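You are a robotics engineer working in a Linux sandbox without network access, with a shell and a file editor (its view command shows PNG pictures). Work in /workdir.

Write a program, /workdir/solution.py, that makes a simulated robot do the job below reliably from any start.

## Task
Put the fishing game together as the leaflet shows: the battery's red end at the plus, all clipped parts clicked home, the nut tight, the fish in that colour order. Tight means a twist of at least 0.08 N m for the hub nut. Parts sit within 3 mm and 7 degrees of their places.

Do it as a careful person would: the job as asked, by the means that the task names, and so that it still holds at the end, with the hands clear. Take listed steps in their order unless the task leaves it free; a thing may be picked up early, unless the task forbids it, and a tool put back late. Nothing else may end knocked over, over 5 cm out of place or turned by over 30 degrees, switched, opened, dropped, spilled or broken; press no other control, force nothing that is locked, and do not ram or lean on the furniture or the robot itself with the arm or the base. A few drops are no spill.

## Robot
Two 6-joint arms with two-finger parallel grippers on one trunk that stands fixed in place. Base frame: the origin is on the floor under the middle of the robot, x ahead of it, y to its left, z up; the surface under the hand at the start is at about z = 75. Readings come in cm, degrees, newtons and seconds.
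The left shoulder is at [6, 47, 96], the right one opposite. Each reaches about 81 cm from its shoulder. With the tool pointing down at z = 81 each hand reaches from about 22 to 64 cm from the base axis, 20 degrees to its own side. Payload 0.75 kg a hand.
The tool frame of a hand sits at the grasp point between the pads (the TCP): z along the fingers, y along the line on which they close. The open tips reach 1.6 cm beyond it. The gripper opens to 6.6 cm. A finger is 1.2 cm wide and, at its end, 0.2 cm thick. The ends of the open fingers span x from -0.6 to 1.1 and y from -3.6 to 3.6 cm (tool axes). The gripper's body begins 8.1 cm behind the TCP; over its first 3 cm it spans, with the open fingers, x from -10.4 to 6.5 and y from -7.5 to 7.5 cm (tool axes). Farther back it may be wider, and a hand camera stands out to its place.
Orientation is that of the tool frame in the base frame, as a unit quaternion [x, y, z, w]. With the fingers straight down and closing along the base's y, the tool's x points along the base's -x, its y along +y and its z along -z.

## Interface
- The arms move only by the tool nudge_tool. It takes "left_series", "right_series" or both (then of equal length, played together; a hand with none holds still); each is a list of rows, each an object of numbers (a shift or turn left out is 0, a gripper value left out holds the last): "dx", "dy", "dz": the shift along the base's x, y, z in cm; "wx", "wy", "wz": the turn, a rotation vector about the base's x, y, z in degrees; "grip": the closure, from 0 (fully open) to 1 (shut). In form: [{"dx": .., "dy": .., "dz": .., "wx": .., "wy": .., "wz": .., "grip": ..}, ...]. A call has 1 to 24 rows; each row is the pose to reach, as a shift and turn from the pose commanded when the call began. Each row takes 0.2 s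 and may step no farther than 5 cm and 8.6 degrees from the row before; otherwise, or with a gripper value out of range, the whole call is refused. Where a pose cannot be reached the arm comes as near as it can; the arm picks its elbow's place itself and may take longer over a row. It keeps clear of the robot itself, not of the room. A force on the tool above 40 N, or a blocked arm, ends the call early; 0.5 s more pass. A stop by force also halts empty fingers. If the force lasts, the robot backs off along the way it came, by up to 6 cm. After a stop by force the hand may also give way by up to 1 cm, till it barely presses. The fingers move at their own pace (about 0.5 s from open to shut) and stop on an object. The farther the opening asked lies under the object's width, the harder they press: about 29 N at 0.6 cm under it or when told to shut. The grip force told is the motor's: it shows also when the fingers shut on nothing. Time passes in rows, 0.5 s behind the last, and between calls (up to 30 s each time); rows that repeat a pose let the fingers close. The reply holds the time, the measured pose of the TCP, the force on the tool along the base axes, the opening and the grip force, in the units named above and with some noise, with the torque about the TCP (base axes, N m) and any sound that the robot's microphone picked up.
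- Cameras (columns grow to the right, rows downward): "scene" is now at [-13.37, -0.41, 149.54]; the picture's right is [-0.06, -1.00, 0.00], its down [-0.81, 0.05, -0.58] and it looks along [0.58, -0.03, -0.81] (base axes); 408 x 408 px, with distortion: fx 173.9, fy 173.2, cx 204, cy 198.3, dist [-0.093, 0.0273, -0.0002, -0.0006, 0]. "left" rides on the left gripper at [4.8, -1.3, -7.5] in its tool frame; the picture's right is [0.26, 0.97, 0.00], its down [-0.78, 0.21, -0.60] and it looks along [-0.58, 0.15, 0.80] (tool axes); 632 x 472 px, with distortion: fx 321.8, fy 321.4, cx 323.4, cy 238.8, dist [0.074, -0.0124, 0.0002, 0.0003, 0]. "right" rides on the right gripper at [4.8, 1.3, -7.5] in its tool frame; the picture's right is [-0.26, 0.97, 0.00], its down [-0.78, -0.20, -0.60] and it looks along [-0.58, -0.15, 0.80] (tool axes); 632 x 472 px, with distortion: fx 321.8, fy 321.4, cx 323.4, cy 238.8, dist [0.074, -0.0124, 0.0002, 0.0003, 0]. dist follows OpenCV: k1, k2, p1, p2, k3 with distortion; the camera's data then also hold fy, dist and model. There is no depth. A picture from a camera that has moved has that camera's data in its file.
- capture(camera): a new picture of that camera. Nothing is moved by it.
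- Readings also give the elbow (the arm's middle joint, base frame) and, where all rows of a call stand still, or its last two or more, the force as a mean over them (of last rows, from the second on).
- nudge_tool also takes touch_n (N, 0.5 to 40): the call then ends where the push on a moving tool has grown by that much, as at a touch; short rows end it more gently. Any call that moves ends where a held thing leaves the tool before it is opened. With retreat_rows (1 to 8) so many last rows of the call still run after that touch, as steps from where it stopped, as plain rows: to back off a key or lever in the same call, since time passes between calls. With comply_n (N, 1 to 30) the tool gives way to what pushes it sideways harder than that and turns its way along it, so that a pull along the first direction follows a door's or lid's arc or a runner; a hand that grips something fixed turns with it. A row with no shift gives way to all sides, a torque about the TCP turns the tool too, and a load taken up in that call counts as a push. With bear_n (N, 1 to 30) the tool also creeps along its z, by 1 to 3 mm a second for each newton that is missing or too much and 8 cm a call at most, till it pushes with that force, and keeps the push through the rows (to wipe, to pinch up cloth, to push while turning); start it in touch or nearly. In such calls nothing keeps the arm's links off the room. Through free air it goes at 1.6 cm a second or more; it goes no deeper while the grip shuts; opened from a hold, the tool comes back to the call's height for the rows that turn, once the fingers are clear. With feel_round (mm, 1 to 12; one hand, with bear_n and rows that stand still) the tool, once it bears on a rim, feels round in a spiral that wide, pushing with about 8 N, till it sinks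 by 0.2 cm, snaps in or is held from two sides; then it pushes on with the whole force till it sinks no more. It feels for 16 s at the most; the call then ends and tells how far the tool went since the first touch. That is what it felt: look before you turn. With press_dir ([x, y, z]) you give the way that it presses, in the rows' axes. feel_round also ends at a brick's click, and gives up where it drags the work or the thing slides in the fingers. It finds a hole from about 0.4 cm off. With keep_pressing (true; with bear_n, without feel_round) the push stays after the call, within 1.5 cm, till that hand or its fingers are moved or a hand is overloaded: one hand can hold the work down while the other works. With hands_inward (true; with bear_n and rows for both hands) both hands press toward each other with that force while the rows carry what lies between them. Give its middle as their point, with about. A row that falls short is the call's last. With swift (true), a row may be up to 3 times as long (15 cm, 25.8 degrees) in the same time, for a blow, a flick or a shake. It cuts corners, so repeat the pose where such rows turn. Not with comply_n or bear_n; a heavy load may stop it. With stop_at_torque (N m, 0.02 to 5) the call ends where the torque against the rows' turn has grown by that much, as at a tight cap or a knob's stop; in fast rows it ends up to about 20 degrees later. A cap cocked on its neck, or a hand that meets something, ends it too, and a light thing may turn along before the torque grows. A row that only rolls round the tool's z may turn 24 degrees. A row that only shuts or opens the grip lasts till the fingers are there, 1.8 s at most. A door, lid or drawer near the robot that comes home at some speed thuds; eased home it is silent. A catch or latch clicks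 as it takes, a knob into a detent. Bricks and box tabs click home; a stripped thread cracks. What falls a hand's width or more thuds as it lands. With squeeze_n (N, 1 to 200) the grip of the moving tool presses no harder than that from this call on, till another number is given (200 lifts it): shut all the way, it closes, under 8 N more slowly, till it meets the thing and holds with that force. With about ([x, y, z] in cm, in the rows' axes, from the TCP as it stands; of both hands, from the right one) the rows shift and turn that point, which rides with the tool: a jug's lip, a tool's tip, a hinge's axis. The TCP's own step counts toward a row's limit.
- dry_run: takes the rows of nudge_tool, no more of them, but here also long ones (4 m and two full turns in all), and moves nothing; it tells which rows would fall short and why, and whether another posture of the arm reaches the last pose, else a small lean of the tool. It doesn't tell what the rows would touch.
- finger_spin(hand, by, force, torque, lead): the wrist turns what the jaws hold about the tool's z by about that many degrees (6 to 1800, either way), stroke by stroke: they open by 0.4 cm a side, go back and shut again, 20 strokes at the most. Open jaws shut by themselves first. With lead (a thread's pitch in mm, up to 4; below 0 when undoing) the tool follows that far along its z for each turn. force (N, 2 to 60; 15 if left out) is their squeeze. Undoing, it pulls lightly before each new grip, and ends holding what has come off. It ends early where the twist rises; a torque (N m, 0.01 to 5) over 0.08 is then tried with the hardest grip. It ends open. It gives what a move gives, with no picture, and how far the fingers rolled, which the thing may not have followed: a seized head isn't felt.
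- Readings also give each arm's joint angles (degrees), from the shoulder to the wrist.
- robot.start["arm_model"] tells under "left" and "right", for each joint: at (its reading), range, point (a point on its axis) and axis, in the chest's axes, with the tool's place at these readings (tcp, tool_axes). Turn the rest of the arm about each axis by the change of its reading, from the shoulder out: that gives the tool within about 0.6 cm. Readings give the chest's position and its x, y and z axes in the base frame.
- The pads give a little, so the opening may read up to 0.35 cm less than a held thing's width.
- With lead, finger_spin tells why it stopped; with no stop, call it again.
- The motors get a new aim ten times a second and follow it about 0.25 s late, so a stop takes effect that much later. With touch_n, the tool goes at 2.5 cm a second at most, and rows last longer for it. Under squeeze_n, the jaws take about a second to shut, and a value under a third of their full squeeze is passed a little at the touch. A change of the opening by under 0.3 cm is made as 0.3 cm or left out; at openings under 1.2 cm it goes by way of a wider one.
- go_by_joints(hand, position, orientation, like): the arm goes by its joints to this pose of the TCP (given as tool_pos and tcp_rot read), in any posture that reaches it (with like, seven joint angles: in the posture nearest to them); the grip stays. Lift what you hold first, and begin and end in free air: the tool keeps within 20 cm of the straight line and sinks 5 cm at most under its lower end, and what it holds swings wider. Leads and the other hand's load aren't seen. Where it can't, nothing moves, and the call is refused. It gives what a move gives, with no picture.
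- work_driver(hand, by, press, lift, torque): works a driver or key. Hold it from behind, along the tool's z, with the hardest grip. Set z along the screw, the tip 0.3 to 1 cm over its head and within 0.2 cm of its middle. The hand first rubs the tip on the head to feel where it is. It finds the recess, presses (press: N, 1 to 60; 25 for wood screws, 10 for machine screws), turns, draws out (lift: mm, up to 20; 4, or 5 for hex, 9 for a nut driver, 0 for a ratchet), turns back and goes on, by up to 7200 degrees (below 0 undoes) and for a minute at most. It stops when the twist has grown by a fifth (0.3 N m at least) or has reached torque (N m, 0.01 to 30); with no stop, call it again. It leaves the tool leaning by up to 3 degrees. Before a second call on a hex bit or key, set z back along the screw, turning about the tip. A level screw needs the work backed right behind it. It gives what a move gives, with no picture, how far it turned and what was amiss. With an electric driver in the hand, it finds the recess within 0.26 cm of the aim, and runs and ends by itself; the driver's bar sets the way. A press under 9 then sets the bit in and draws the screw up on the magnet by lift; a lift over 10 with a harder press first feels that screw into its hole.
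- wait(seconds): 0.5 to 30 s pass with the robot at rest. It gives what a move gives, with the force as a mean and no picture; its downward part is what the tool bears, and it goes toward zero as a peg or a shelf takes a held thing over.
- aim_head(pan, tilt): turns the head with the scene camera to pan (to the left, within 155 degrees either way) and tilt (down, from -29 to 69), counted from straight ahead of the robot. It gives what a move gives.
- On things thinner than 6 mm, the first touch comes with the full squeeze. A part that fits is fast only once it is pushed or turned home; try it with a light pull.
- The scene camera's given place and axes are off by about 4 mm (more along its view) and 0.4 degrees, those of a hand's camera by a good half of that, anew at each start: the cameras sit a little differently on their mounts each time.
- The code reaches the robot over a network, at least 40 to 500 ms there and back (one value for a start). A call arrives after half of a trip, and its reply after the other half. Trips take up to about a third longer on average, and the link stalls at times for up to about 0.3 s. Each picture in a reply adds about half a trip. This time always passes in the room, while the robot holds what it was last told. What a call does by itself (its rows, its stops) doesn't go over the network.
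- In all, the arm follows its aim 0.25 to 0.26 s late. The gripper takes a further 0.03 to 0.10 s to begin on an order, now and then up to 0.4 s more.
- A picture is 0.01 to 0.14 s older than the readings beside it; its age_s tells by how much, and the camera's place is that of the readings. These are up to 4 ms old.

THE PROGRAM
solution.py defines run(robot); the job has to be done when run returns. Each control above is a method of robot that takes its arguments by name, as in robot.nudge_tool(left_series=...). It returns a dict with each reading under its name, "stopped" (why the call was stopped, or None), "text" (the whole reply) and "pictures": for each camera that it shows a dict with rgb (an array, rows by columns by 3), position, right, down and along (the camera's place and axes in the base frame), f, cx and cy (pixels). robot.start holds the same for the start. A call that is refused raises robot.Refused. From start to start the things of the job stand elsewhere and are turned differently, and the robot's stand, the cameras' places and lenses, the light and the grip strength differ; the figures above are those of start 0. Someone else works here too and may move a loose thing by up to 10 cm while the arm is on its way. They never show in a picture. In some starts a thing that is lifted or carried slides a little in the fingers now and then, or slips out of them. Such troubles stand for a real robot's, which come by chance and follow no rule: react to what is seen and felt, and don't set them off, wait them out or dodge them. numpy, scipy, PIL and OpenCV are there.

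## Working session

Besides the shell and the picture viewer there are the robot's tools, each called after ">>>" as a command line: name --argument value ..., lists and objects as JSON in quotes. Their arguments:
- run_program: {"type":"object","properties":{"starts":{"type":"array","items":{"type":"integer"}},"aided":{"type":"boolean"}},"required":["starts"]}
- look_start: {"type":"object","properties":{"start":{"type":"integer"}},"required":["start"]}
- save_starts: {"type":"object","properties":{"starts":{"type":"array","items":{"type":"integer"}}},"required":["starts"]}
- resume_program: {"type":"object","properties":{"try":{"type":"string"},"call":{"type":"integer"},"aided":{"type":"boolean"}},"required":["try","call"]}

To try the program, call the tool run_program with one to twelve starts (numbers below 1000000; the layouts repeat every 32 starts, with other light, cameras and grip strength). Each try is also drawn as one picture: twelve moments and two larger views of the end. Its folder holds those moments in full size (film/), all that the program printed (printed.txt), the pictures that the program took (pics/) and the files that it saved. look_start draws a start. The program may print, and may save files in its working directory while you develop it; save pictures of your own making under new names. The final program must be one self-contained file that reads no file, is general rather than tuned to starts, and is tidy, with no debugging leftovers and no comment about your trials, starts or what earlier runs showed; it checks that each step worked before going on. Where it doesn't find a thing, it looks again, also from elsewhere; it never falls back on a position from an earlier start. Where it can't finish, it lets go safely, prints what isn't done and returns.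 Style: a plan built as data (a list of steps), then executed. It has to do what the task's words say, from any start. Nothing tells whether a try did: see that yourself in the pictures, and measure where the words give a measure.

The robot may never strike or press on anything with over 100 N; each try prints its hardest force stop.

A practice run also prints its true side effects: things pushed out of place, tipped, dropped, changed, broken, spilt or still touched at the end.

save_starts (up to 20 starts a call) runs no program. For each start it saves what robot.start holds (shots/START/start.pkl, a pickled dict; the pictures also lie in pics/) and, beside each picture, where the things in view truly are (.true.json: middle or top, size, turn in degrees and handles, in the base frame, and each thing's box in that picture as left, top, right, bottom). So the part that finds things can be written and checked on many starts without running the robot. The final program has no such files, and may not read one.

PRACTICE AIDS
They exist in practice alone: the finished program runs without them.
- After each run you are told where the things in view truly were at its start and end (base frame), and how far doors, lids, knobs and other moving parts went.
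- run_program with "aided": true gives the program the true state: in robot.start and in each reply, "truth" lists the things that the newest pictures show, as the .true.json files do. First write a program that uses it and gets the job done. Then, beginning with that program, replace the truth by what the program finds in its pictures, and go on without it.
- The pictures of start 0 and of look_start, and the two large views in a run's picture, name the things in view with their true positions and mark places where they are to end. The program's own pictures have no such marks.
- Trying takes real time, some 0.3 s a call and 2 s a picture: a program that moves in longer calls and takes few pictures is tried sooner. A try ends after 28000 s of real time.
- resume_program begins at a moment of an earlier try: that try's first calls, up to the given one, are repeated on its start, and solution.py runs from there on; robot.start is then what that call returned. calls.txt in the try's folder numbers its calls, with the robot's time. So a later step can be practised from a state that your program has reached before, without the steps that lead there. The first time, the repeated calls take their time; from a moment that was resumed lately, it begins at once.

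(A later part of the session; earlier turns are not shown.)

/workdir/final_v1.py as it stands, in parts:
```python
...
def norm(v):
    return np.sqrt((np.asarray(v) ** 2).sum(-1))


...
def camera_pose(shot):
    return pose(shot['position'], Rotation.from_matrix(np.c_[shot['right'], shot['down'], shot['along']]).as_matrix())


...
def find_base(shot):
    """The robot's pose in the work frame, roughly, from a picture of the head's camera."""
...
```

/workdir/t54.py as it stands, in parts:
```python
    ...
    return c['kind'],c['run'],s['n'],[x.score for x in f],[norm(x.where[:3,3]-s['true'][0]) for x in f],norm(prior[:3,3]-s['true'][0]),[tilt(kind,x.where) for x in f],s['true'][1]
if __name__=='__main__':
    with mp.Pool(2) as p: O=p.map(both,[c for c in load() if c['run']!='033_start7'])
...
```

```bash
cd /workdir && sed -n 1160,1560p solution.py
```

```text
            while len(poses) and len(kept) < count * spare:
                kept.append(poses[0])
                poses = poses[kind.unlikeness(poses, poses[0]) > 35 * DEG]
            twists = rng.normal(size=(50, 6)) * scale * (np.arange(50) > 0)[:, None]
            marked = np.array(kept)[:, None] @ shifted(np.eye(4), kind.mark + twists[:, :3] * strides)
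            turns = Rotation.from_rotvec(twists[:, 3:] * axes * min(.3, .5 / kind.span)).as_matrix()
            poses = (pose(marked[..., :3, 3], turns @ marked[..., :3, :3]) @ pose(-kind.mark)).reshape(-1, 4, 4)
        return [(merits.max(), where) for where in kept]

    yaws = about(2, np.arange(0, 360, 3) * DEG)
    found = [guess for tilt in marks.lies for guess in search(yaws @ turn(tilt * DEG), marks.guesses, Z)]
    attitudes = Rotation.random(6000, 0).as_matrix()
    leaning = abs(angle_between(attitudes[:, :, 2], Z) - norm(marks.lies[0]) * DEG) < marks.leans * DEG
    found += search(attitudes[leaning][:400 * marks.guesses], 2 * marks.guesses, 1)
    least = max(.6 * max(merit for merit, _ in found), .12)
    for where in [where @ twin for merit, where in found if merit > least for twin in marks.twins]:
        lowest, highest = rises(where)
        for rise in np.linspace(lowest, highest, min(int((highest - lowest) / .5 + 1.5), 4)):
            yield shifted(where, rise * Z)


def fill(shape, where, views, others=()):
    """How well the pixels on which the shape should show have its paints."""
    total = count = 0
    for view in views:
        pixels = view.project(carry(where, shape.inner))
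        pixels = pixels[view.shows(pixels)]
        rays, eye = view.rays(pixels), view.where[:3, 3]
        depth, paint, _ = cast([(shape, where)], eye, rays)
        shown = (paint >= 0) & (depth < cast(others, eye, rays)[0])
        if shown.any():
            features = view.features(view.colours(pixels[shown]))
            total += likeness(features, paint[shown]) @ unlike_wood(features)
            count += shown.sum()
    return total / (count + 5)


def sighting(kind, starts, views, others):
    """The best fit from these first guesses, and from poses about it if it leaves a doubt. Its score also tells how
    well the colours agree, and that the part does not reach into what it lies on."""
    spread, rng = leeway([.4, .4, .15], np.array([8, 8, 12]) * min(1, 3 / kind.span)), np.random.default_rng(0)

    def merit(fit):
        return fit.score / (1 + 10 * FLOOR.contains(carry(fit.where, kind.points), -.25).mean())

    fits, score, reaches = [], 0, (7, 4) if kind.span < 5 else (16, 8, 4)
    for _ in range(3):
        rough = sorted((fit_pose(kind.shape, where, views, spread, reaches, most=80) for where in starts), key=merit)
        fits += [fit_pose(kind.shape, fit.where, views, spread, (5, 3, 3), others) for fit in rough[-3:]]
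        best, before = max(fits, key=merit), score
        score = merit(best) * fill(kind.shape, best.where, views, others)
        if not max(.12, before + .02) < score < SURE + .05:
            break
        twists = rng.normal(size=(16, 6)) * np.repeat([.1, min(.4, .8 / kind.span)], 3)
        starts = [best.where @ twin @ twisted(twist) for twist, twin in zip(twists, itertools.cycle(kind.marks.twins))]
    return Part(kind, kind.plain(best.where), score * min(.5 + len(views) / 6, 1))


def overlap(a, b):
    """Whether two parts take up the same room. One that is in place has openings for others."""
    def within(one, other):
        return other.kind.shape.contains(carry(inverse(other.where) @ one.where, one.kind.shape.inner)).mean()
    return max(within(a, b), within(b, a)) > (.4 if a.placed or b.placed else .12)


def on_table(places, margin=0):
    return (places[..., 0] > TABLE_EDGE - margin) & ~CLUTTER.contains(places, -margin)


def pick(sightings, wanted, known, least):
    """The best sightings, no more of a kind than wanted and none in the room of another."""
    found, wanted = [], list(wanted)
    for one in sorted(sightings, key=lambda one: -one.score):
        if one.score > least and one.kind in wanted and not any(overlap(one, other) for other in known + found):
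            wanted.remove(one.kind)
            found.append(one)
    return found


def sightings(wanted, views, low, high, fixed, known):
    """Where these kinds of parts may be in a box of the work frame. known: the other parts."""
    kinds = sorted(dict.fromkeys(wanted), key=lambda kind: -kind.span)
    paints = sorted({kind.marks.paints[0] for kind in kinds})
    cells, vote = votes(views, low, high, .5, paints)
    ground, seen = Terrain(fixed + [part.body for part in known]), []
    vote *= ((cells[..., 2] > BARE.height(cells)) & (cells[..., 2] < ground.height(cells, 2) + 3.5))[..., None]
    for kind in kinds:
        spots = patches(cells, vote[..., paints.index(kind.marks.paints[0])], kind.marks.radius)
        tried = 0
        for spot in spots[on_table(spots, .5)]:
            sure = pick(seen, wanted, known, SURE)
            if tried == 10 or [one.kind for one in sure].count(kind) == wanted.count(kind):
                break
            seeing = best_views(views, spot, 6)
            taken = any(one.kind.shape.contains(carry(inverse(one.where), spot[None]), .3) for one in known + sure
                        if one.kind.marks.paints[0] in (*kind.marks.paints, WHITE, STEEL))
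            starts = [] if taken or not seeing else list(guesses(kind, spot, seeing, ground))
            if starts:
                seen.append(sighting(kind, starts, seeing[:4], fixed + [one.body for one in known + sure]))
                tried += 1
    return [one for one in seen if on_table(one.place)]


# ---------------------------------------------------------------- the bench

PARKED = np.array([0, -25, 95, 0, 100, 0]) * DEG
# Looks: x and y of the target, turn from the arm's bearing, lean, sway, distance. The left arm mirrors the first set.
BASE_LOOKS = [(0, -3, -40, 0, 0, 30), (0, -6, 15, -15, 0, 26), (-2, -4, 70, 0, 15, 23), (-4, -4, 125, -20, 0, 22),
              (0, -4, 30, 25, -15, 22), (2, 0, -20, 30, 15, 25), (-4, -3, -75, 15, -15, 21),
              (-6, -2, -125, -15, 0, 22), (-10, -4, -40, -35, 0, 22)]
SIDE_LOOKS = {'right': [(-13, -22, -45, -10, 0, 25), (-14, -36, -20, -10, 0, 24), (-8, -30, -15, -10, 0, 23),
                        (3, -34, -80, -40, 0, 23), (22, -33, 35, -40, 0, 22), (2, -38, 100, 20, 0, 30)],
              'left': [(-18, 6, -10, -10, 0, 30), (-16, 12, -40, -10, 0, 24), (-8, 40, -100, 15, 0, 29),
                       (-14, 28, 30, -20, 0, 22), (0, 30, 65, -40, 0, 25), (-16, 20, 90, -10, 0, 22)]}
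# Turn, lean and sway of the looks round one thing.
ROUND_LOOKS = [(-60, 0, -15), (0, -20, 0), (60, 0, 15)]
# Parts whose pose is hard to tell from afar.
FICKLE = 'cog', 'nut', 'motor'
UNKNOWN = Shape([box((-18, 28), (-55, 50), (0, 6), WOOD)], 20)
TABLE_TOP = np.array([-20, -54, 0]), np.array([32, 54, 9])


def find_base(shot):
    """The robot's pose in the work frame, roughly, from a picture of the head's camera."""
    view = View(shot, camera_pose(shot))
    xs, ys = np.arange(10, 90, .5), np.arange(-45, 45, .5)
    plane = np.stack(np.meshgrid(xs, ys, [75 + BASE_TOP], indexing='ij'), -1)[:, :, 0]
    features = view.features(view.colours(view.project(plane)))
    blue, label = likeness(features, BLUE), likeness(features, LABEL)
    patch = np.stack(np.meshgrid(*[np.arange(-20, 20.1, .5)] * 2, [0], indexing='ij'), -1)[:, :, 0]
    best = (.45, None)
    for yaw in np.arange(-30, 31, 3) * DEG:
        local = patch @ turn(Z * yaw)
        inside, near = ((abs(local[..., :2]) < half).all(-1) for half in ([10.4, 13.5], [14, 17]))
        sticker = (abs(local[..., :2] - [-5.5, -9]) < [1.5, 3.5]).all(-1)
        score = (cv2.filter2D(blue, -1, inside / inside.sum() - (near & ~inside) / (near & ~inside).sum())
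                 + cv2.filter2D(label, -1, .2 * sticker / sticker.sum()))
        row, column = np.unravel_index(score.argmax(), score.shape)
        if score.max() > best[0]:
            best = score.max(), inverse(pose((xs[row], ys[column], 75), turn(Z * yaw)))
    return best[1]


class Bench:
    """The two arms, and what they know of the things on the table."""

    def __init__(self, robot, wanted):
        self.robot, self.wanted, self.parts = robot, wanted, []
        stand = self.find_stand()
        self.arms = [Arm(robot, name, stand) for name in ('right', 'left')]
        self.fixed = [(BOARD, np.eye(4)), (BASE, np.eye(4)), (FITTINGS, np.eye(4))]
        self.ground = Terrain(self.fixed + [(CLUTTER, np.eye(4)), (PLATFORM, stand)])

    def find_stand(self):
        """Where the robot stands. If the base is not seen at once, the arms make way and the head looks about."""
        stand = find_base(self.robot.start['pictures']['scene'])
        for pan, tilt in ((0, 52), (15, 45), (-15, 45), (0, 62)):
            if stand is not None:
                break
            for name in ('right', 'left'):
                arm = Arm(self.robot, name, np.eye(4))
                arm.follow(arm.paced([arm.angles, PARKED]))
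            self.robot.aim_head(pan=pan, tilt=tilt)
            stand = find_base(self.robot.capture(camera='scene')['pictures']['scene'])
        if stand is None:
            raise Trouble('the base of the game is not to be seen')
        return stand

    def terrain(self, *without):
        return Terrain([part.body for part in self.parts if part not in without], self.ground)

    def cover(self):
        """The terrain, with room for the parts that have not been found."""
        return Terrain([(UNKNOWN, np.eye(4))] * bool(self.missing()), self.terrain())

    def missing(self):
        return list((Counter(self.wanted) - Counter(part.kind for part in self.parts)).elements())

    def around(self, part):
        """What may hide the part or lie behind it."""
        return self.fixed + [other.body for other in self.parts
                             if other is not part and norm(other.place - part.place) < 14]

    def park(self, arm):
        if abs(arm.angles - PARKED).max() > 3 * DEG:
            arm.travel(PARKED, self.cover())

    def make_way(self, arm):
        self.park(self.arms[arm is self.arms[0]])

    def look(self, arm, looks, height=2):
        """Take pictures, one for each look that the arm can reach."""
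        self.make_way(arm)
        terrain = self.cover()
        for x, y, yaw, lean, sway, distance in looks:
            target = np.array([x, y, height])
            angles = arm.viewpoint(target, arm.bearing(target) + yaw * DEG, lean * DEG, distance, terrain, sway * DEG)
            if angles is not None:
                arm.travel(angles, terrain, opening=WIDEST)
                yield arm.picture()

    def look_round(self, point, distance):
        arm = min(self.arms, key=lambda arm: norm(arm.frame[:3, 3] - point))
        return list(self.look(arm, [(*point[:2], *look, distance) for look in ROUND_LOOKS], point[2]))

    def check_base(self, view):
        """Tune the arm's errors on the base, as far as the picture shows it."""
        count = len(view.arm.sightings)
        spread, reaches = ((leeway(4, 5), (60, 30, 15, 8, 4, 3)) if count < 3 else
                           (leeway(1.5, 2), (30, 15, 8, 4, 3)) if count < 7 else (leeway(.5, .8), (8, 4, 3)))
        fit = fit_pose(BASE, np.eye(4), [view], spread, reaches, self.fixed[::2], 500)
        if fit.score > .2:
            view.arm.sight(view, fit)

    def find_tint(self, arm, views):
        """A camera's colour cast, by the board's wood."""
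        pixels = np.stack(np.meshgrid(np.arange(10., 630, 20), np.arange(10., 470, 20)), -1).reshape(-1, 2)
        samples = [view.colours(pixels)[view.shows(pixels) & (paint == WOOD)] for view in views
                   for _, paint, _ in [cast(self.fixed, view.where[:3, 3], view.rays(pixels))]]
        arm.tint[:2] = np.median(colour_features(np.concatenate(samples)), 0)[:2] - [.165, -.33]

    def survey(self, turn_by):
        """Pictures of the whole table. They also tune an arm that has not seen enough of the base yet."""
        views = []
        for arm in self.arms:
            mirror = np.array([1, 0, -1, 1, -1, 1] if arm.name == 'left' else [1] * 6)
            looks = np.r_[BASE_LOOKS * mirror, SIDE_LOOKS[arm.name]] + [0, 0, turn_by, 0, 0, 0]
            tuning, own = not arm.tuned, []
            for view in self.look(arm, looks):
                own.append(view)
                if tuning:
                    self.check_base(view)
            if tuning and arm.tuned:
                for view in own:
                    arm.place(view)
                self.find_tint(arm, own)
            views += own * arm.tuned
        return views

    def look_closer(self, one):
        """What close pictures show at and about a part that was sighted."""
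        mark, reach = carry(one.where, one.kind.mark[None])[0], np.array([one.kind.marks.radius + 3] * 2 + [4])
        views = self.look_round(mark, 15 + one.kind.span)
        near = sightings(self.missing(), views, mark - reach, mark + reach, self.fixed, self.parts)
        if views and not any(other.kind is one.kind and other.score > SURE for other in near):
            near.append(sighting(one.kind, [one.where], views, self.around(one)))
        for other in near:
            if other.kind is one.kind and one.score > SURE and norm(other.place - one.place) < .6:
                other.score = max(other.score, (other.score + one.score) / 2)
        return near

    def spot(self, views, low, high):
        """Add the missing parts that these views show in a box. Doubtful and small ones get a closer look first."""
        seen, likely = sightings(self.missing(), views, low, high, self.fixed, self.parts), []
        self.parts += [one for one in pick(seen, self.missing(), self.parts, SURE) if one.kind.name not in FICKLE]
        for _ in range(3):
            for one in pick(seen, self.missing(), self.parts, .15):
                if pick([one], self.missing(), self.parts, 0):
                    near = self.look_closer(one)
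                    self.parts += pick(near, self.missing(), self.parts, SURE)
                    seen, likely = [other for other in seen if norm(other.place - one.place) > 2], likely + near
        self.parts += pick(likely, self.missing(), self.parts, .27)

    def take_stock(self, kinds, near=None):
        """Find the missing parts of these kinds: about where one was last, then all over the table, and again from
        elsewhere."""
        if near is not None:
            near = np.r_[near[:2], 2]
            self.spot(self.look_round(near, 32), *np.clip([near - 14, near + 14], *TABLE_TOP))
        for turn_by in (0, 35, -35):
            if set(kinds) & set(self.missing()) or not all(arm.tuned for arm in self.arms):
                self.spot(self.survey(turn_by), *TABLE_TOP)
        if not all(arm.tuned for arm in self.arms):
            raise Trouble('the hand cameras do not see the base')


# ---------------------------------------------------------------- taking and carrying

FIXTURE = Shape(BASE.solids + FITTINGS.solids, spacing=.2)
FINGERTIPS = np.array([.35, 0, 1.6])
# How far a held part may be from where it is thought to be (in tool axes), sitting firm or having slid.
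SITTING = ((leeway([.15, .04, .06], [2, 5, 2]), (16, 8, 4, 3)), (leeway([.4, .06, .5], [4, 20, 4]), (30, 16, 8, 4, 3)))


class Hands(Bench):
    """Taking parts, looking at them and setting them down."""
    last_grips, failed_grips = (), ()

    def refit(self, part, views, spread):
        """Fit a part anew where it is thought to be, or a little way off."""
        shape, others = part.kind.shape, self.around(part)
        near, far = (fit_pose(shape, part.where, views, spread, reaches, others)
                     for reaches in ((14, 7, 4, 3), (36, 16, 7, 4, 3)))
        fit = far if far.score > near.score + .06 else near
        share = fill(shape, fit.where, views, others)
        if fit.score < .22 or fit.score * (share + .4) < .2:
            raise Trouble(f'the {part.kind.name} is not where it should be')
        part.where = fit.where

    def take(self, part, leg):
        """Grip the part and lift it."""
        arm, out, planned = leg.arm, way_out(leg.tool), part.where
        self.make_way(arm)
        terrain = self.terrain(part)
        play = next((p for p in (1, .7) if terrain.hand_room(leg.tool, opened(leg.width, p), 1) > TIP_ROOM), .4)
        arm.travel(arm.angles_for(shifted(leg.tool, 4 * out)), self.terrain(), opening=opened(leg.width, play))
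        upright = part.kind.round and abs(planned[2, 2]) > .99
        self.refit(part, [arm.picture()], leeway([.4, .4, .04], [1, 1, .1 if upright else 6]))
        tool = part.where @ inverse(planned) @ leg.tool
        arm.glide(shifted(tool, 2 * out))
        arm.inch(tool, PAD, out, free=False)
        for _ in range(2):
            if norm(arm.miss(tool, PAD) * [1, 1, 1.3]) > .27:
                arm.inch(shifted(tool, .6 * out), PAD, out)
                arm.inch(tool, PAD, out, free=False)
        if arm.miss(tool, PAD) @ out < -.5:
            raise Trouble(f'the fingers do not get down round the {part.kind.name}')
        arm.grip(0, squeeze_n=200)
        if not .7 * leg.width < arm.opening < leg.width + .45:
            arm.grip(opened(leg.width, play))
            raise Trouble(f'the fingers have not got the {part.kind.name}')
        arm.held = inverse(arm.tool) @ part.where
        arm.held[1, 3] -= (arm.held @ inverse(part.where) @ tool @ np.r_[PAD, 1])[1]
        arm.load, arm.width, arm.source = part, leg.width, part.where
        arm.glide(shifted(arm.tool, 2.5 * out))

    def inspect(self, arm, margin=.06):
        """Look where the base is and how the part sits in the hand; it has slid if that fits better by the margin."""
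        view, part = arm.picture(), arm.load
        part.where = arm.tool @ arm.held
        base = fit_pose(FIXTURE, np.eye(4), [view], leeway([.15, .15, .01], [.02, .02, .3]), (12, 6, 3),
                        [other.body for other in self.parts if norm(other.place[:2]) < 16], 500)
        if base.score > .35 and norm(part.place[:2]) < 14:
            for each in self.arms:
                each.follow_base(base.where)
            arm.place(view)
        shape, tool, others = part.kind.shape, arm.tool, self.around(part)
        axes = np.kron(np.eye(2), tool[:3, :3])
        firm, slid = (fit_pose(shape, tool @ arm.held, [view], axes @ spread @ axes.T, reaches, others)
                      for spread, reaches in SITTING)
        fit = slid if slid.score > firm.score + margin or firm.score < .25 else firm
        if fit.score < .2:
            raise Trouble(f'the {part.kind.name} has turned in the fingers')
        part.where, arm.held = fit.where, inverse(tool) @ fit.where
        return view

    def aligned(self, arm, tool, goal):
        """The tool pose near this one that puts the held part at the goal."""
        where = tool @ arm.held
        twist = swing(where[:3, 2], goal[:3, 2]) if arm.load.kind.round else turn_vector(goal[:3, :3] @ where[:3, :3].T)
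        return pose(goal[:3, 3], turn(twist) @ where[:3, :3]) @ inverse(arm.held)

    def holding(self, arm, goal, terrain):
        """The cost of having the held part at a pose, and the tool pose for it."""
        grip = Grips(inverse(arm.held)[None], np.array([arm.width]), 0)
        costs, tools = holds([arm], arm.load.kind, grip, goal, terrain, .25, -.25)
        return costs[0], tools[0]

    def bring(self, arm, goal, height):
        """Carry the part to this height over its goal. Returns the tool pose that would put it there."""
        terrain = self.terrain(arm.load)
        cost, tool = self.holding(arm, goal, terrain)
        if np.isinf(cost):
            raise Trouble(f'the {arm.load.kind.name} sits badly in the fingers')
        arm.travel(arm.angles_for(shifted(tool, height * Z)), terrain, carry(arm.held, arm.load.kind.points))
        return tool

    def let_go(self, arm):
        arm.relax()
        part, arm.load = arm.load, None
        part.where = arm.tool @ arm.held
        arm.grip(opened(arm.width, .3))
        arm.glide(shifted(arm.tool, 4 * way_out(arm.tool)))

    def set_down(self, arm, stop):
        part, tool = arm.load, self.bring(arm, stop, 2.3)
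        self.inspect(arm)
        tool = self.aligned(arm, tool, stop)
        arm.glide(shifted(tool, .8 * Z))
        arm.inch(shifted(tool, -.15 * Z), arm.held[:3, 3], free=False)
        self.let_go(arm)
        part.where = pose(np.r_[part.place[:2], stop[2, 3]], stop[:3, :3])
        self.refit(part, [arm.picture()], leeway([.4, .4, .04], [3, 3, 6]))

    def fetch(self, part, goal, clearing=True):
        """Take the part in a grip that suits its goal, setting it down on the way if need be. Where the fingers have
        no room, another part is moved aside, or else this one is gripped higher up."""
        for _ in range(6):
            terrain = self.terrain(part)
            legs = (choose_leg(self.arms, part, goal, terrain, self.failed_grips, lift) for lift in (0, .3, .6))
            leg = next(legs)
            if not leg and clearing and self.make_room(part, goal):
                continue
            leg = leg or next(filter(None, legs), None)
            if not leg:
                break
            self.last_grips = leg.grip,
            self.take(part, leg)
            if leg.stop is None:
                return leg.arm
            self.set_down(leg.arm, leg.stop)
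```

```bash
cd /workdir && sed -n 1560,1960p solution.py
```

```text
            self.set_down(leg.arm, leg.stop)
        raise Trouble(f'no grip gets the {part.kind.name} to its place')

    def make_room(self, part, goal):
        """Move a loose part aside that keeps the fingers from this one. False if there is none."""
        for other in sorted(self.parts, key=lambda other: other.kind.span):
            if other is part or other.placed or norm(other.place - part.place) > 6 + other.kind.span:
                continue
            kind, terrain = other.kind, self.terrain(other)
            stops = [stop for stop in stopovers(kind, terrain)
                     if terrain.height(stop[:3, 3]) < BAY_FLOOR and norm(stop[:3, 3] - part.place) > 7 + kind.span]
            if stops and choose_leg(self.arms, part, goal, self.terrain(part, other)):
                stop = min(stops, key=lambda stop: self.effort(other, stop) + 4 * kind.unlikeness(stop, other.where))
                self.set_down(self.fetch(other, stop, False), stop)
                return True
        return False

    def effort(self, part, where):
        """The cost of the handiest grip on the part at a pose."""
        return holds(self.arms, part.kind, part.kind.grips, where, self.terrain(part), .4)[0].min()

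    def unload(self, arm):
        """Empty the hand after a trouble and lift it clear. True if the part that it held is at a known place."""
        part, known = arm.load, False
        try:
            if part:
                arm.grip(0)
                if part.clicked or arm.opening < .5 * arm.width:
                    self.let_go(arm)
                else:
                    arm.glide(shifted(arm.tool, 3 * Z))
                    terrain = self.terrain(part)
                    stops = list(stopovers(part.kind, terrain)) or [arm.source]
                    self.set_down(arm, min(stops, key=lambda stop: self.holding(arm, stop, terrain)[0]))
                    known = True
        except Trouble as trouble:
            print(f'{trouble}; putting it down as it is')
            if arm.load:
                self.put_down_anyhow(arm)
        arm.glide(arm.tool_at(arm.raised(arm.angles, 4)))
        return known

    def put_down_anyhow(self, arm):
        """Lower a part whose seat in the hand is not known onto a free place, till it touches, and open."""
        terrain = self.terrain(arm.load)
        spots = [stop[:3, 3] for stop in stopovers(arm.load.kind, terrain)]
        if spots:
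            spot = min(spots, key=lambda spot: norm(spot - arm.tool[:3, 3]) + norm(spot - arm.frame[:3, 3]))
            spot = np.r_[spot[:2], terrain.height(spot)]
            rotation = tool_rotation(arm.bearing(spot), -15 * DEG)
            tool = pose(spot + .8 * Z - rotation @ PAD, rotation)
            arm.travel(arm.angles_for(shifted(tool, 5 * Z)), terrain, carry(arm.held, arm.load.kind.points))
            arm.glide(tool, .3, touch_n=8)
        self.let_go(arm)


# ---------------------------------------------------------------- putting together

OFFSETS = np.stack(np.meshgrid(*[np.arange(-.5, .51, .025)] * 2, [0], indexing='ij'), -1)[:, :, 0]
CLIP_FORCES = 13, 21, 28
# A part that is this far from its place is not in its opening, and is not pushed.
ASTRAY = .6
# The nut: degrees for each row of a stroke and for its whole thread, its lead for each degree, a tight one's twist,
# the push on it while it turns, and the rows of a stroke near the thread's end.
NUT_ROW, NUT_TRAVEL, NUT_LEAD, NUT_TWIST, NUT_PUSH, SHORT_STROKE = 6, 2160, .1 / 360, .1, 4, 7
STEERING = 3 * DEG


class Job(Hands):
    """The actions of the plan."""
    thread_left = NUT_TRAVEL

    def placed(self, name):
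        return next(part for part in self.parts if part.placed and part.kind.name == name)

    def fish(self):
        return [part for part in self.parts if part.placed and part.placed.turning]

    def goal_of(self, step, steering=0):
        """Where the step's part belongs. The fish's places turn with the turntable; steering turns them back."""
        if not step.turning:
            return step.goal
        yaw = turn_vector(self.placed('turntable').where[:3, :3])[2]
        return spun(step.goal, Z * (yaw - np.clip(yaw, -steering, steering)), SPINDLE)

    def choose(self, step, attempt):
        """A part for the step: one that is on the game already, or else the loose ones in turn, the handiest first."""
        kind, goal = KINDS[step.part], self.goal_of(step)
        if not any(part.kind is kind and not part.placed for part in self.parts):
            self.take_stock([kind])
        loose = [part for part in self.parts if part.kind is kind and not part.placed]
        if not loose:
            raise Lost(f'no {kind.name} is to be found')
        nearest = min(loose, key=lambda part: norm(part.place - goal[:3, 3]))
        if len(loose) == 1 or norm(nearest.place - goal[:3, 3]) < 5:
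            return nearest
        loose.sort(key=lambda part: (part.place[2] < 4.6,
                                     self.effort(part, part.where) + kind.unlikeness(part.where, goal)))
        return loose[attempt // 2 % len(loose)]

    def feel_in(self, arm, step, tool, offset):
        """Lower the held part onto the rim of its opening and rub it along till it sinks. Returns the places tried."""
        middle = arm.held[:3, 3]
        outward = heading(np.array(arm.bearing(tool[:3, 3])))
        arm.approach(shifted(tool, offset - .04 * outward + (step.rim + .3) * Z), middle)
        arm.inch(shifted(tool, offset - .04 * outward + (step.rim - .5) * Z), middle, free=False)
        tried = [-arm.miss(tool, middle)]
        if tried[0][2] > step.inside and arm.reply[arm.name + '_force'][2] < 4.5:
            arm.send([arm.aim + 3 * arm.bend(arm.angles, middle)])
            tried.append(-arm.miss(tool, middle))
        way = -np.sign((tried[-1] - offset) @ outward)
        for _ in range(7):
            if tried[-1][2] < step.inside:
                break
            if way * (tried[-1] - offset) @ outward > .13:
                if np.ptp(np.array(tried) @ outward) > .3:
                    break
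                way = -way
            arm.rub(.14 * way * outward, middle)
            tried.append(-arm.miss(tool, middle))
        return tried

    def sink(self, arm, step, tool):
        """Lower a part that has entered its opening, and keep it away from the neighbour that it might land on."""
        middle = arm.held[:3, 3]
        arm.inch(shifted(tool, step.aside), middle, free=False)
        for _ in range(4 * any(step.aside)):
            if -arm.miss(tool, middle)[2] > .4:
                arm.rub(step.aside, middle)

    def push(self, arm, step, tool, forces):
        """Push the held part down, harder each time, till it clicks. One that has slid off its place is led back."""
        part, middle = arm.load, arm.held[:3, 3]
        for force in forces:
            offset = -arm.miss(tool, middle) * [1, 1, 0]
            if not part.clicked and norm(offset) < ASTRAY:
                arm.press(shifted(tool, offset * (1 - 1.5 * step.slides)), force, middle)
        arm.relax()
        offset = -arm.miss(tool, middle)
        return part.clicked or (offset[2] < step.down and norm(offset[:2]) < ASTRAY and norm(offset * step.slides) < .2)

    def insert(self, arm, step, forces):
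        """Feel the held part into its opening and push it home. Now and then its seat in the hand is judged afresh."""
        part, gripped, pushes = arm.load, arm.held, 0
        tool = self.bring(arm, self.goal_of(step), step.rim + 1.8)
        chances = np.exp(-.5 * (norm(OFFSETS) / .06) ** 2) + .04 * np.exp(-.5 * (norm(OFFSETS) / .18) ** 2)
        for attempt in range(8):
            arm.held, margin = (gripped, .16) if attempt % 3 == 2 else (arm.held, .06)
            view = self.inspect(arm, margin)
            if step.turning:
                self.follow_turntable([view])
            tool = self.aligned(arm, tool, self.goal_of(step))
            offset = OFFSETS.reshape(-1, 3)[cv2.GaussianBlur(chances, (0, 0), 2).argmax()]
            tried = self.feel_in(arm, step, tool, offset)
            if tried[-1][2] < step.inside or part.clicked:
                pushes += 1
                if step.rim > 1:
                    self.sink(arm, step, self.aligned(arm, tool, self.goal_of(step, STEERING)))
                if self.push(arm, step, tool, forces):
                    return
            for spot in tried:
                chances *= 1 - .6 * np.exp(-(norm((OFFSETS - spot) * [1, 1, 0]) / .08) ** 4)
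            arm.glide(shifted(tool, (step.rim + 1.7) * Z))
            if pushes == 3:
                break
        raise Trouble(f'the {part.kind.name} does not go in')

    def thumb(self, part):
        """Push a part that sits in its clips home with the shut fingers."""
        point = carry(part.where @ part.kind.grips.tools[0], PAD[None])[0]
        point[2] = Terrain([part.body]).height(point, 1)
        yaws, leans = np.meshgrid(np.arange(0, 360, 15) * DEG, np.arange(0, 46, 15) * DEG)
        rotations = tool_rotation(yaws.ravel(), leans.ravel())
        tools = pose(point - rotations @ FINGERTIPS, rotations)
        costs = np.array([strain(arm, tools) for arm in self.arms]) + (angle_between(tools[:, :3, 2], -Z) / .3) ** 2
        costs[:, self.terrain(part).hand_room(tools, 0) < 0] = np.inf
        which, best = np.unravel_index(costs.argmin(), costs.shape)
        arm, tool = self.arms[which], tools[best]
        self.make_way(arm)
        arm.travel(arm.angles_for(shifted(tool, 3 * Z)), self.terrain(), opening=0)
        arm.approach(shifted(tool, .3 * Z), FINGERTIPS)
        for force in CLIP_FORCES:
            if not part.clicked and -arm.miss(tool, FINGERTIPS)[2] < ASTRAY:
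                arm.press(shifted(tool, -.1 * Z), force, FINGERTIPS)
        arm.relax()
        arm.glide(shifted(arm.tool, 4 * Z), opening=4)

    def sits(self, part, step):
        """Whether the part is at its place. A fish's place may have turned a little farther than is known."""
        goal = self.goal_of(step)
        if step.turning:
            angle = swing((goal[:3, 3] - SPINDLE) * [1, 1, 0], (part.place - SPINDLE) * [1, 1, 0])
            goal = spun(goal, angle.clip(-12 * DEG, 12 * DEG), SPINDLE)
        return norm(part.place - goal[:3, 3]) < .3 and part.kind.unlikeness(part.where, goal) < 7 * DEG

    def confirm(self, part, step, views):
        """See that the part is at its place."""
        part.where = self.goal_of(step)
        self.refit(part, views, leeway([.3, .3, .1], [2, 2, 5]))
        if not self.sits(part, step):
            raise Trouble(f'the {part.kind.name} does not sit at its place')

    def clip_in(self, step, part):
        """Push a part into its clips till it clicks."""
        if not part.clicked:
            arm = self.fetch(part, step.goal)
            self.insert(arm, step, CLIP_FORCES)
            self.let_go(arm)
        if not part.clicked:
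            self.confirm(part, step, [arm.picture()])
            self.thumb(part)
        if not part.clicked:
            raise Trouble(f'the {part.kind.name} has not clicked home')
        part.where = step.goal

    def set_in(self, step, part):
        """Put a part onto the spindle or into its hole, where it rests by its weight."""
        if not self.sits(part, step):
            arm = self.fetch(part, self.goal_of(step))
            self.insert(arm, step, [] if step.turning else [4])
            self.let_go(arm)
            views = [arm.picture()]
            if step.turning:
                self.follow_turntable(views)
            self.confirm(part, step, views)

    def follow_turntable(self, views, twins=ITSELF):
        """Fit the turntable anew: it may have turned on its spindle."""
        part = self.placed('turntable')
        fit = max((fit_pose(TURNTABLE, part.where @ twin, views, leeway([.06, .06, .02], [.1, .1, 3]), (12, 6, 3),
                            self.around(part)) for twin in twins), key=lambda fit: fit.score)
        if fit.score > .22:
            part.where = fit.where if len(twins) == 1 else part.kind.plain(fit.where)
            for fish in self.fish():
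                fish.where = self.goal_of(fish.placed)

    def stroke(self, nut):
        """The arm that can turn the nut farthest in one grip, its tool poses clockwise, and where it holds the nut.
        A nearly straight arm is shunned: it does not keep its height."""
        terrain, best = self.terrain(nut), (0, None)
        for arm, lean in itertools.product(self.arms, (0, 15, -15, 25, -25, 35, -35, 45, -45)):
            rotations = tool_rotation(np.arange(720, 0, -NUT_ROW) * DEG, lean * DEG)
            point = PAD * [lean != 0, 1, 1]
            tools = pose(nut.place + .3 * Z - rotations @ point, rotations)
            angles = arm.angles_for(tools)
            jumps = abs(np.diff(angles, axis=0)).max(1) > .3
            free = (strain(arm, tools) < 1.2) & (terrain.hand_room(tools, 4, 1) > .3)
            breaks = np.flatnonzero(np.r_[True, ~free[1:] | ~free[:-1] | jumps, True])
            rows = max(map(np.arange, breaks, breaks[1:]), key=len)
            worth = len(rows) / (50 + abs(lean)) * np.interp(np.median(angles[rows, 2]) / DEG, (35, 44), (.1, 1))
            if len(rows) > SHORT_STROKE and worth > best[0]:
                best = worth, (arm, tools[rows], point)
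        if best[1] is None:
            raise Lost('no arm can turn the nut')
        return best[1]

    def grip_nut(self, arm, tool, point, squeeze):
        """Bring a point of the open hand to the nut and shut the fingers on it."""
        for _ in range(3):
            for _ in range(3):
                if norm(arm.miss(tool, point) * [1, 1, .5]) > .12:
                    arm.inch(tool, point)
            arm.grip(0, squeeze_n=squeeze)
            if 2.1 < arm.opening < 2.9:
                return
            arm.grip(4)
            arm.anchor()
            tool = shifted(tool, -.2 * Z)
        raise Trouble('the fingers have not got the nut')

    def tighten(self, step, nut):
        """Run the nut down stroke by stroke, till it holds against the fingers in a fresh grip too. The hand bears
        on it all the while, or it would lift the light game."""
        nut.where = shifted(step.goal, NUT_LEAD * max(self.thread_left, 0) * Z)
        arm, stroke, point = self.stroke(nut)
        self.make_way(arm)
        arm.travel(arm.angles_for(shifted(stroke[0], 2.5 * Z)), self.terrain(), opening=4)
        arm.follow(arm.angles_for(shifted(stroke[:8], 2.5 * Z)))
        at, turned, resisted, friction = 0, 0, 0, arm.twist()
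        for _ in range(70):
            tools = shifted(stroke, (step.goal[2, 3] + NUT_LEAD * max(self.thread_left, 0) - nut.place[2]) * Z)
            if at + SHORT_STROKE >= len(tools):
                arm.follow(arm.angles_for(shifted(tools[at::-1], .6 * Z)))
                at = 0
            elif at == 0:
                arm.glide(shifted(tools[0], .6 * Z))
            free_rows = 0 if resisted else (self.thread_left - 150) // NUT_ROW
            self.grip_nut(arm, tools[at], point, 16 if free_rows > 0 else 22)
            rows = min(max(free_rows, SHORT_STROKE), len(tools) - 1 - at)
            descent = np.outer(np.arange(rows), -NUT_ROW * NUT_LEAD * Z)
            path = arm.angles_for(shifted(tools[at + 1:at + rows + 1], descent))
            push = NUT_PUSH * np.array([arm.bend(angles, point) for angles in path])
            arrived = arm.follow(path, free=False, extra=push, stop_at_torque=1.3 * NUT_TWIST)
            rows = norm(gap(tools[at:at + rows + 1], arm.tool)[:, 3:]).argmin()
            at, turned, self.thread_left = at + rows, turned + NUT_ROW * rows, self.thread_left - NUT_ROW * rows
            twist = arm.twist() - friction
            resisted = resisted + 1 if twist > NUT_TWIST or not arrived else 0
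            arm.grip(4)
            tight = resisted == (2 if self.thread_left < 100 else 4)
            if tight or turned > NUT_TRAVEL + 720:
                break
        if not tight:
            self.thread_left = NUT_TRAVEL
            raise Trouble('the nut does not get tight')
        arm.glide(shifted(arm.tool, 4 * Z))
        self.confirm(nut, step, [arm.picture()])
        self.follow_turntable(self.look_round(nut.place - 2 * Z, 22), KINDS['turntable'].marks.twins)

    def carry_out(self, step):
        """Do one step; after a trouble, empty the hands, look for the part anew and try again."""
        self.failed_grips = ()
        for attempt in range(7):
            self.last_grips = ()
            part = self.placed(step.part) if step.action is Job.tighten else self.choose(step, attempt)
            for arm in self.arms:
                arm.work = part
            try:
                step.action(self, step, part)
                part.placed = part.placed or step
                return
            except Lost:
                raise
            except Trouble as trouble:
                print(f'{trouble}; trying again')
                self.failed_grips += self.last_grips
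                known = [self.unload(arm) for arm in self.arms if abs(arm.angles - PARKED).max() > 3 * DEG]
                if not any(known) and not part.clicked and not part.placed:
                    self.parts.remove(part)
                    self.take_stock([part.kind], part.place)
        raise Lost(f'the {step.part} could not be fitted')

    def shown(self, part, views):
        """Whether these views show a part that was fitted at its place."""
        try:
            self.confirm(part, part.placed, views)
        except Trouble:
            return False
        return True

    def review(self):
        """Look over the finished game. Returns the steps of the parts that are no longer seen at their places."""
        views = self.look_round(SPINDLE + 6 * Z, 24)
        self.follow_turntable(views)
        gone = [part for part in self.fish() if not self.shown(part, views)
                and not self.shown(part, self.look_round(self.goal_of(part.placed)[:3, 3], 19))]
        for part in gone:
            print(f'a {part.kind.name} is not at its place; looking for it')
            self.parts.remove(part)
        if gone:
            self.take_stock(self.missing(), SPINDLE)
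        return [part.placed for part in gone]

    def withdraw(self):
        for arm in self.arms:
            try:
                if arm.load:
                    self.unload(arm)
                self.park(arm)
            except Trouble as trouble:
                print(trouble)


# ---------------------------------------------------------------- the plan

# rim: how far above its goal a part first meets its opening. inside: the height under which it has entered it.
# down: the height under which it may be let go. turning: the goal turns with the turntable. aside: the shift that
# keeps the part off its neighbour on the way down. slides: the axes along which a push may shift it.
Step = namedtuple('Step', 'action part goal rim inside down turning aside slides',
                  defaults=(0, 0, .15, False, 0 * Y, 0 * Y))
PLAN = [
    Step(Job.clip_in, 'battery', pose((0, -11, 2.98), turn(90 * DEG * Y)), .1, .5),
    Step(Job.clip_in, 'motor', pose((0, -6.8, 3.38)), .33, .27, slides=X + Y),
    Step(Job.clip_in, 'cog', pose((0, -5.36, 4.42)), .9, .68, .3),
    Step(Job.clip_in, 'housing', pose((0, -8.82, 4.42)), .1, .5),
    Step(Job.set_in, 'turntable', pose(SPINDLE + 4.95 * Z), 4.05, 3.83, .3, aside=.12 * Y),
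    Step(Job.set_in, 'nut', pose(SPINDLE + 7.7 * Z), .6, .38, .3),
    Step(Job.tighten, 'nut', pose(SPINDLE + 7.1 * Z)),
    *[Step(Job.set_in, f'{colour} fish', pose(SPINDLE + hole + 5.6 * Z), 1.2, .98, .5, turning=True)
      for hole, colour in zip(POND_HOLES, ('red', 'yellow', 'white') * 3)],
    *[Step(Job.clip_in, 'rod', pose((x, -1, 4.6), turn(-90 * DEG * X)), .1, .5, slides=Y) for x in (9.2, -9.2)],
]


def run(robot):
    job, left = None, list(PLAN)
    try:
        job = Job(robot, [KINDS[step.part] for step in PLAN if step.action is not Job.tighten])
        job.take_stock(job.wanted)
        for _ in range(3):
            while left:
                job.carry_out(left[0])
                left.pop(0)
            left = job.review()
            if not left:
                return print('The fishing game is put together.')
        raise Lost('some parts are not seen at their places')
    except Exception as trouble:
        print(f'Stopped: {trouble}. Not done:', ', '.join(f'{step.part} ({step.action.__name__})' for step in left))
    finally:
        if job:
            job.withdraw()
```

```bash
cd /workdir && cat endpics.py; ls runs | tail -30; ls runs/038_start22 runs/038_start22/pics | head -40; ls runs/038_start22/pics | wc -l; cat runs/038_start22/pics/$(ls runs/038_start22/pics | grep json | head -1); ls shots
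```

```text
"""endpics.py PREFIX [k] : the last close-up of each try"""
import sys,glob,cv2,numpy as np,os
ims=[]; k=int(sys.argv[2]) if len(sys.argv)>2 else -2
for d in sorted(glob.glob(f'runs/{sys.argv[1]}_start*'),key=lambda d:int(d.split('start')[1])):
    P=sorted(glob.glob(d+'/pics/*.png'),key=lambda p:int(os.path.basename(p).split('_')[0])); im=cv2.imread(P[k])[:400,70:570].copy()
    im=((im/255.)**.75*255).astype(np.uint8); cv2.putText(im,d.split('start')[1],(5,28),0,1,(255,0,255),2); ims.append(im)
ims+=[ims[0]*0]*(-len(ims)%4)
cv2.imwrite('v/ends.png',np.concatenate([np.concatenate(ims[i:i+4],1) for i in range(0,len(ims),4)]))
036_start100
036_start103
036_start106
036_start108
036_start111
036_start115
036_start117
036_start72
036_start98
036_start99
037_start129
037_start130
037_start131
037_start132
037_start135
037_start136
037_start141
037_start144
037_start146
037_start149
038_start22
038_start23
038_start24
038_start25
038_start26
038_start27
038_start28
038_start29
038_start30
038_start31
runs/038_start22:
calls.txt
film
film.png
pics
printed.txt
solution.py

runs/038_start22/pics:
000_left.json
000_left.png
000_right.json
000_right.png
000_scene.json
000_scene.png
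006_right.json
006_right.png
008_right.json
008_right.png
011_right.json
011_right.png
013_right.json
013_right.png
016_right.json
016_right.png
018_right.json
018_right.png
021_right.json
021_right.png
023_right.json
023_right.png
026_right.json
026_right.png
028_right.json
028_right.png
030_right.json
030_right.png
033_right.json
033_right.png
035_right.json
214
{"position": [26.9, 14.85, 114.58], "right": [-0.253, 0.9673, 0.02], "down": [0.7839, 0.1928, 0.5901], "along": [0.567, 0.1649, -0.807], "f": 321.8, "cx": 323.4, "cy": 238.8, "fy": 321.4, "dist": [0.074, -0.0124, 0.0002, 0.0003, 0], "model": "radial", "age_s": 0.033}0
1
10
11
12
13
14
15
16
17
18
19
2
20
21
3
4
5
6
7
8
9
```

```bash
cd /workdir && cat > chk.py <<'EOF'
"""chk.py RUNPREFIX.. : crops of the leaflet and of the empty bay for each try"""
import sys,glob,json,os,cv2,numpy as np
import final_v1 as S
def load(p):
    j=json.load(open(p[:-4]+'.json')); j['rgb']=cv2.imread(p)[...,::-1]; return j
def crop(d,point,half,first=None,steep=0):
    stand=S.find_base(load(d+'/pics/000_scene.png'))
    P=sorted(glob.glob(d+'/pics/*.png'),key=lambda p:int(os.path.basename(p).split('_')[0]))
    P=[p for p in P if 'scene' not in p][2:first]
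    best=(0,None)
    for p in P:
        j=json.load(open(p[:-4]+'.json'))
        w=stand@S.camera_pose(j); loc=(np.array(point)-w[:3,3])@w[:3,:3]
        if loc[2]<5: continue
        px=loc[:2]/loc[2]*j['f']+[j['cx'],j['cy']]
        if not(60<px[0]<572 and 50<px[1]<330): continue
        m=1/np.linalg.norm(loc)*((w[2,3]-point[2])/np.linalg.norm(loc))**steep
        if m>best[0]: best=(m,p,px,loc[2],j['f'])
    if best[1] is None: return np.zeros((380,380,3),np.uint8)
    _,p,px,z,f=best; im=cv2.imread(p); r=half/z*f; s=190/r
    M=np.array([[s,0,190-s*px[0]],[0,s,190-s*px[1]]])
    out=cv2.warpAffine(im,M,(380,380),flags=cv2.INTER_CUBIC); out=((out/255.)**.8*255).astype(np.uint8)
    cv2.putText(out,d.split('start')[1],(5,28),0,1,(255,0,255),2); return out
def sheet(ims,name,n=5):
    ims=ims+[ims[0]*0]*(-len(ims)%n)
    cv2.imwrite(name,np.concatenate([np.concatenate(ims[i:i+n],1) for i in range(0,len(ims),n)]))
if __name__=='__main__':
    D=[d for a in sys.argv[1:] for d in sorted(glob.glob(f'runs/{a}_start*'),key=lambda d:int(d.split('start')[1]))]
    sheet([crop(d,(0,-9,2.1),7,30,2) for d in D],'v/bay.png')
    sheet([crop(d,(19,27,12),14) for d in D],'v/leaf.png')
EOF
python3 chk.py 038
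```

```text
(no output)
```

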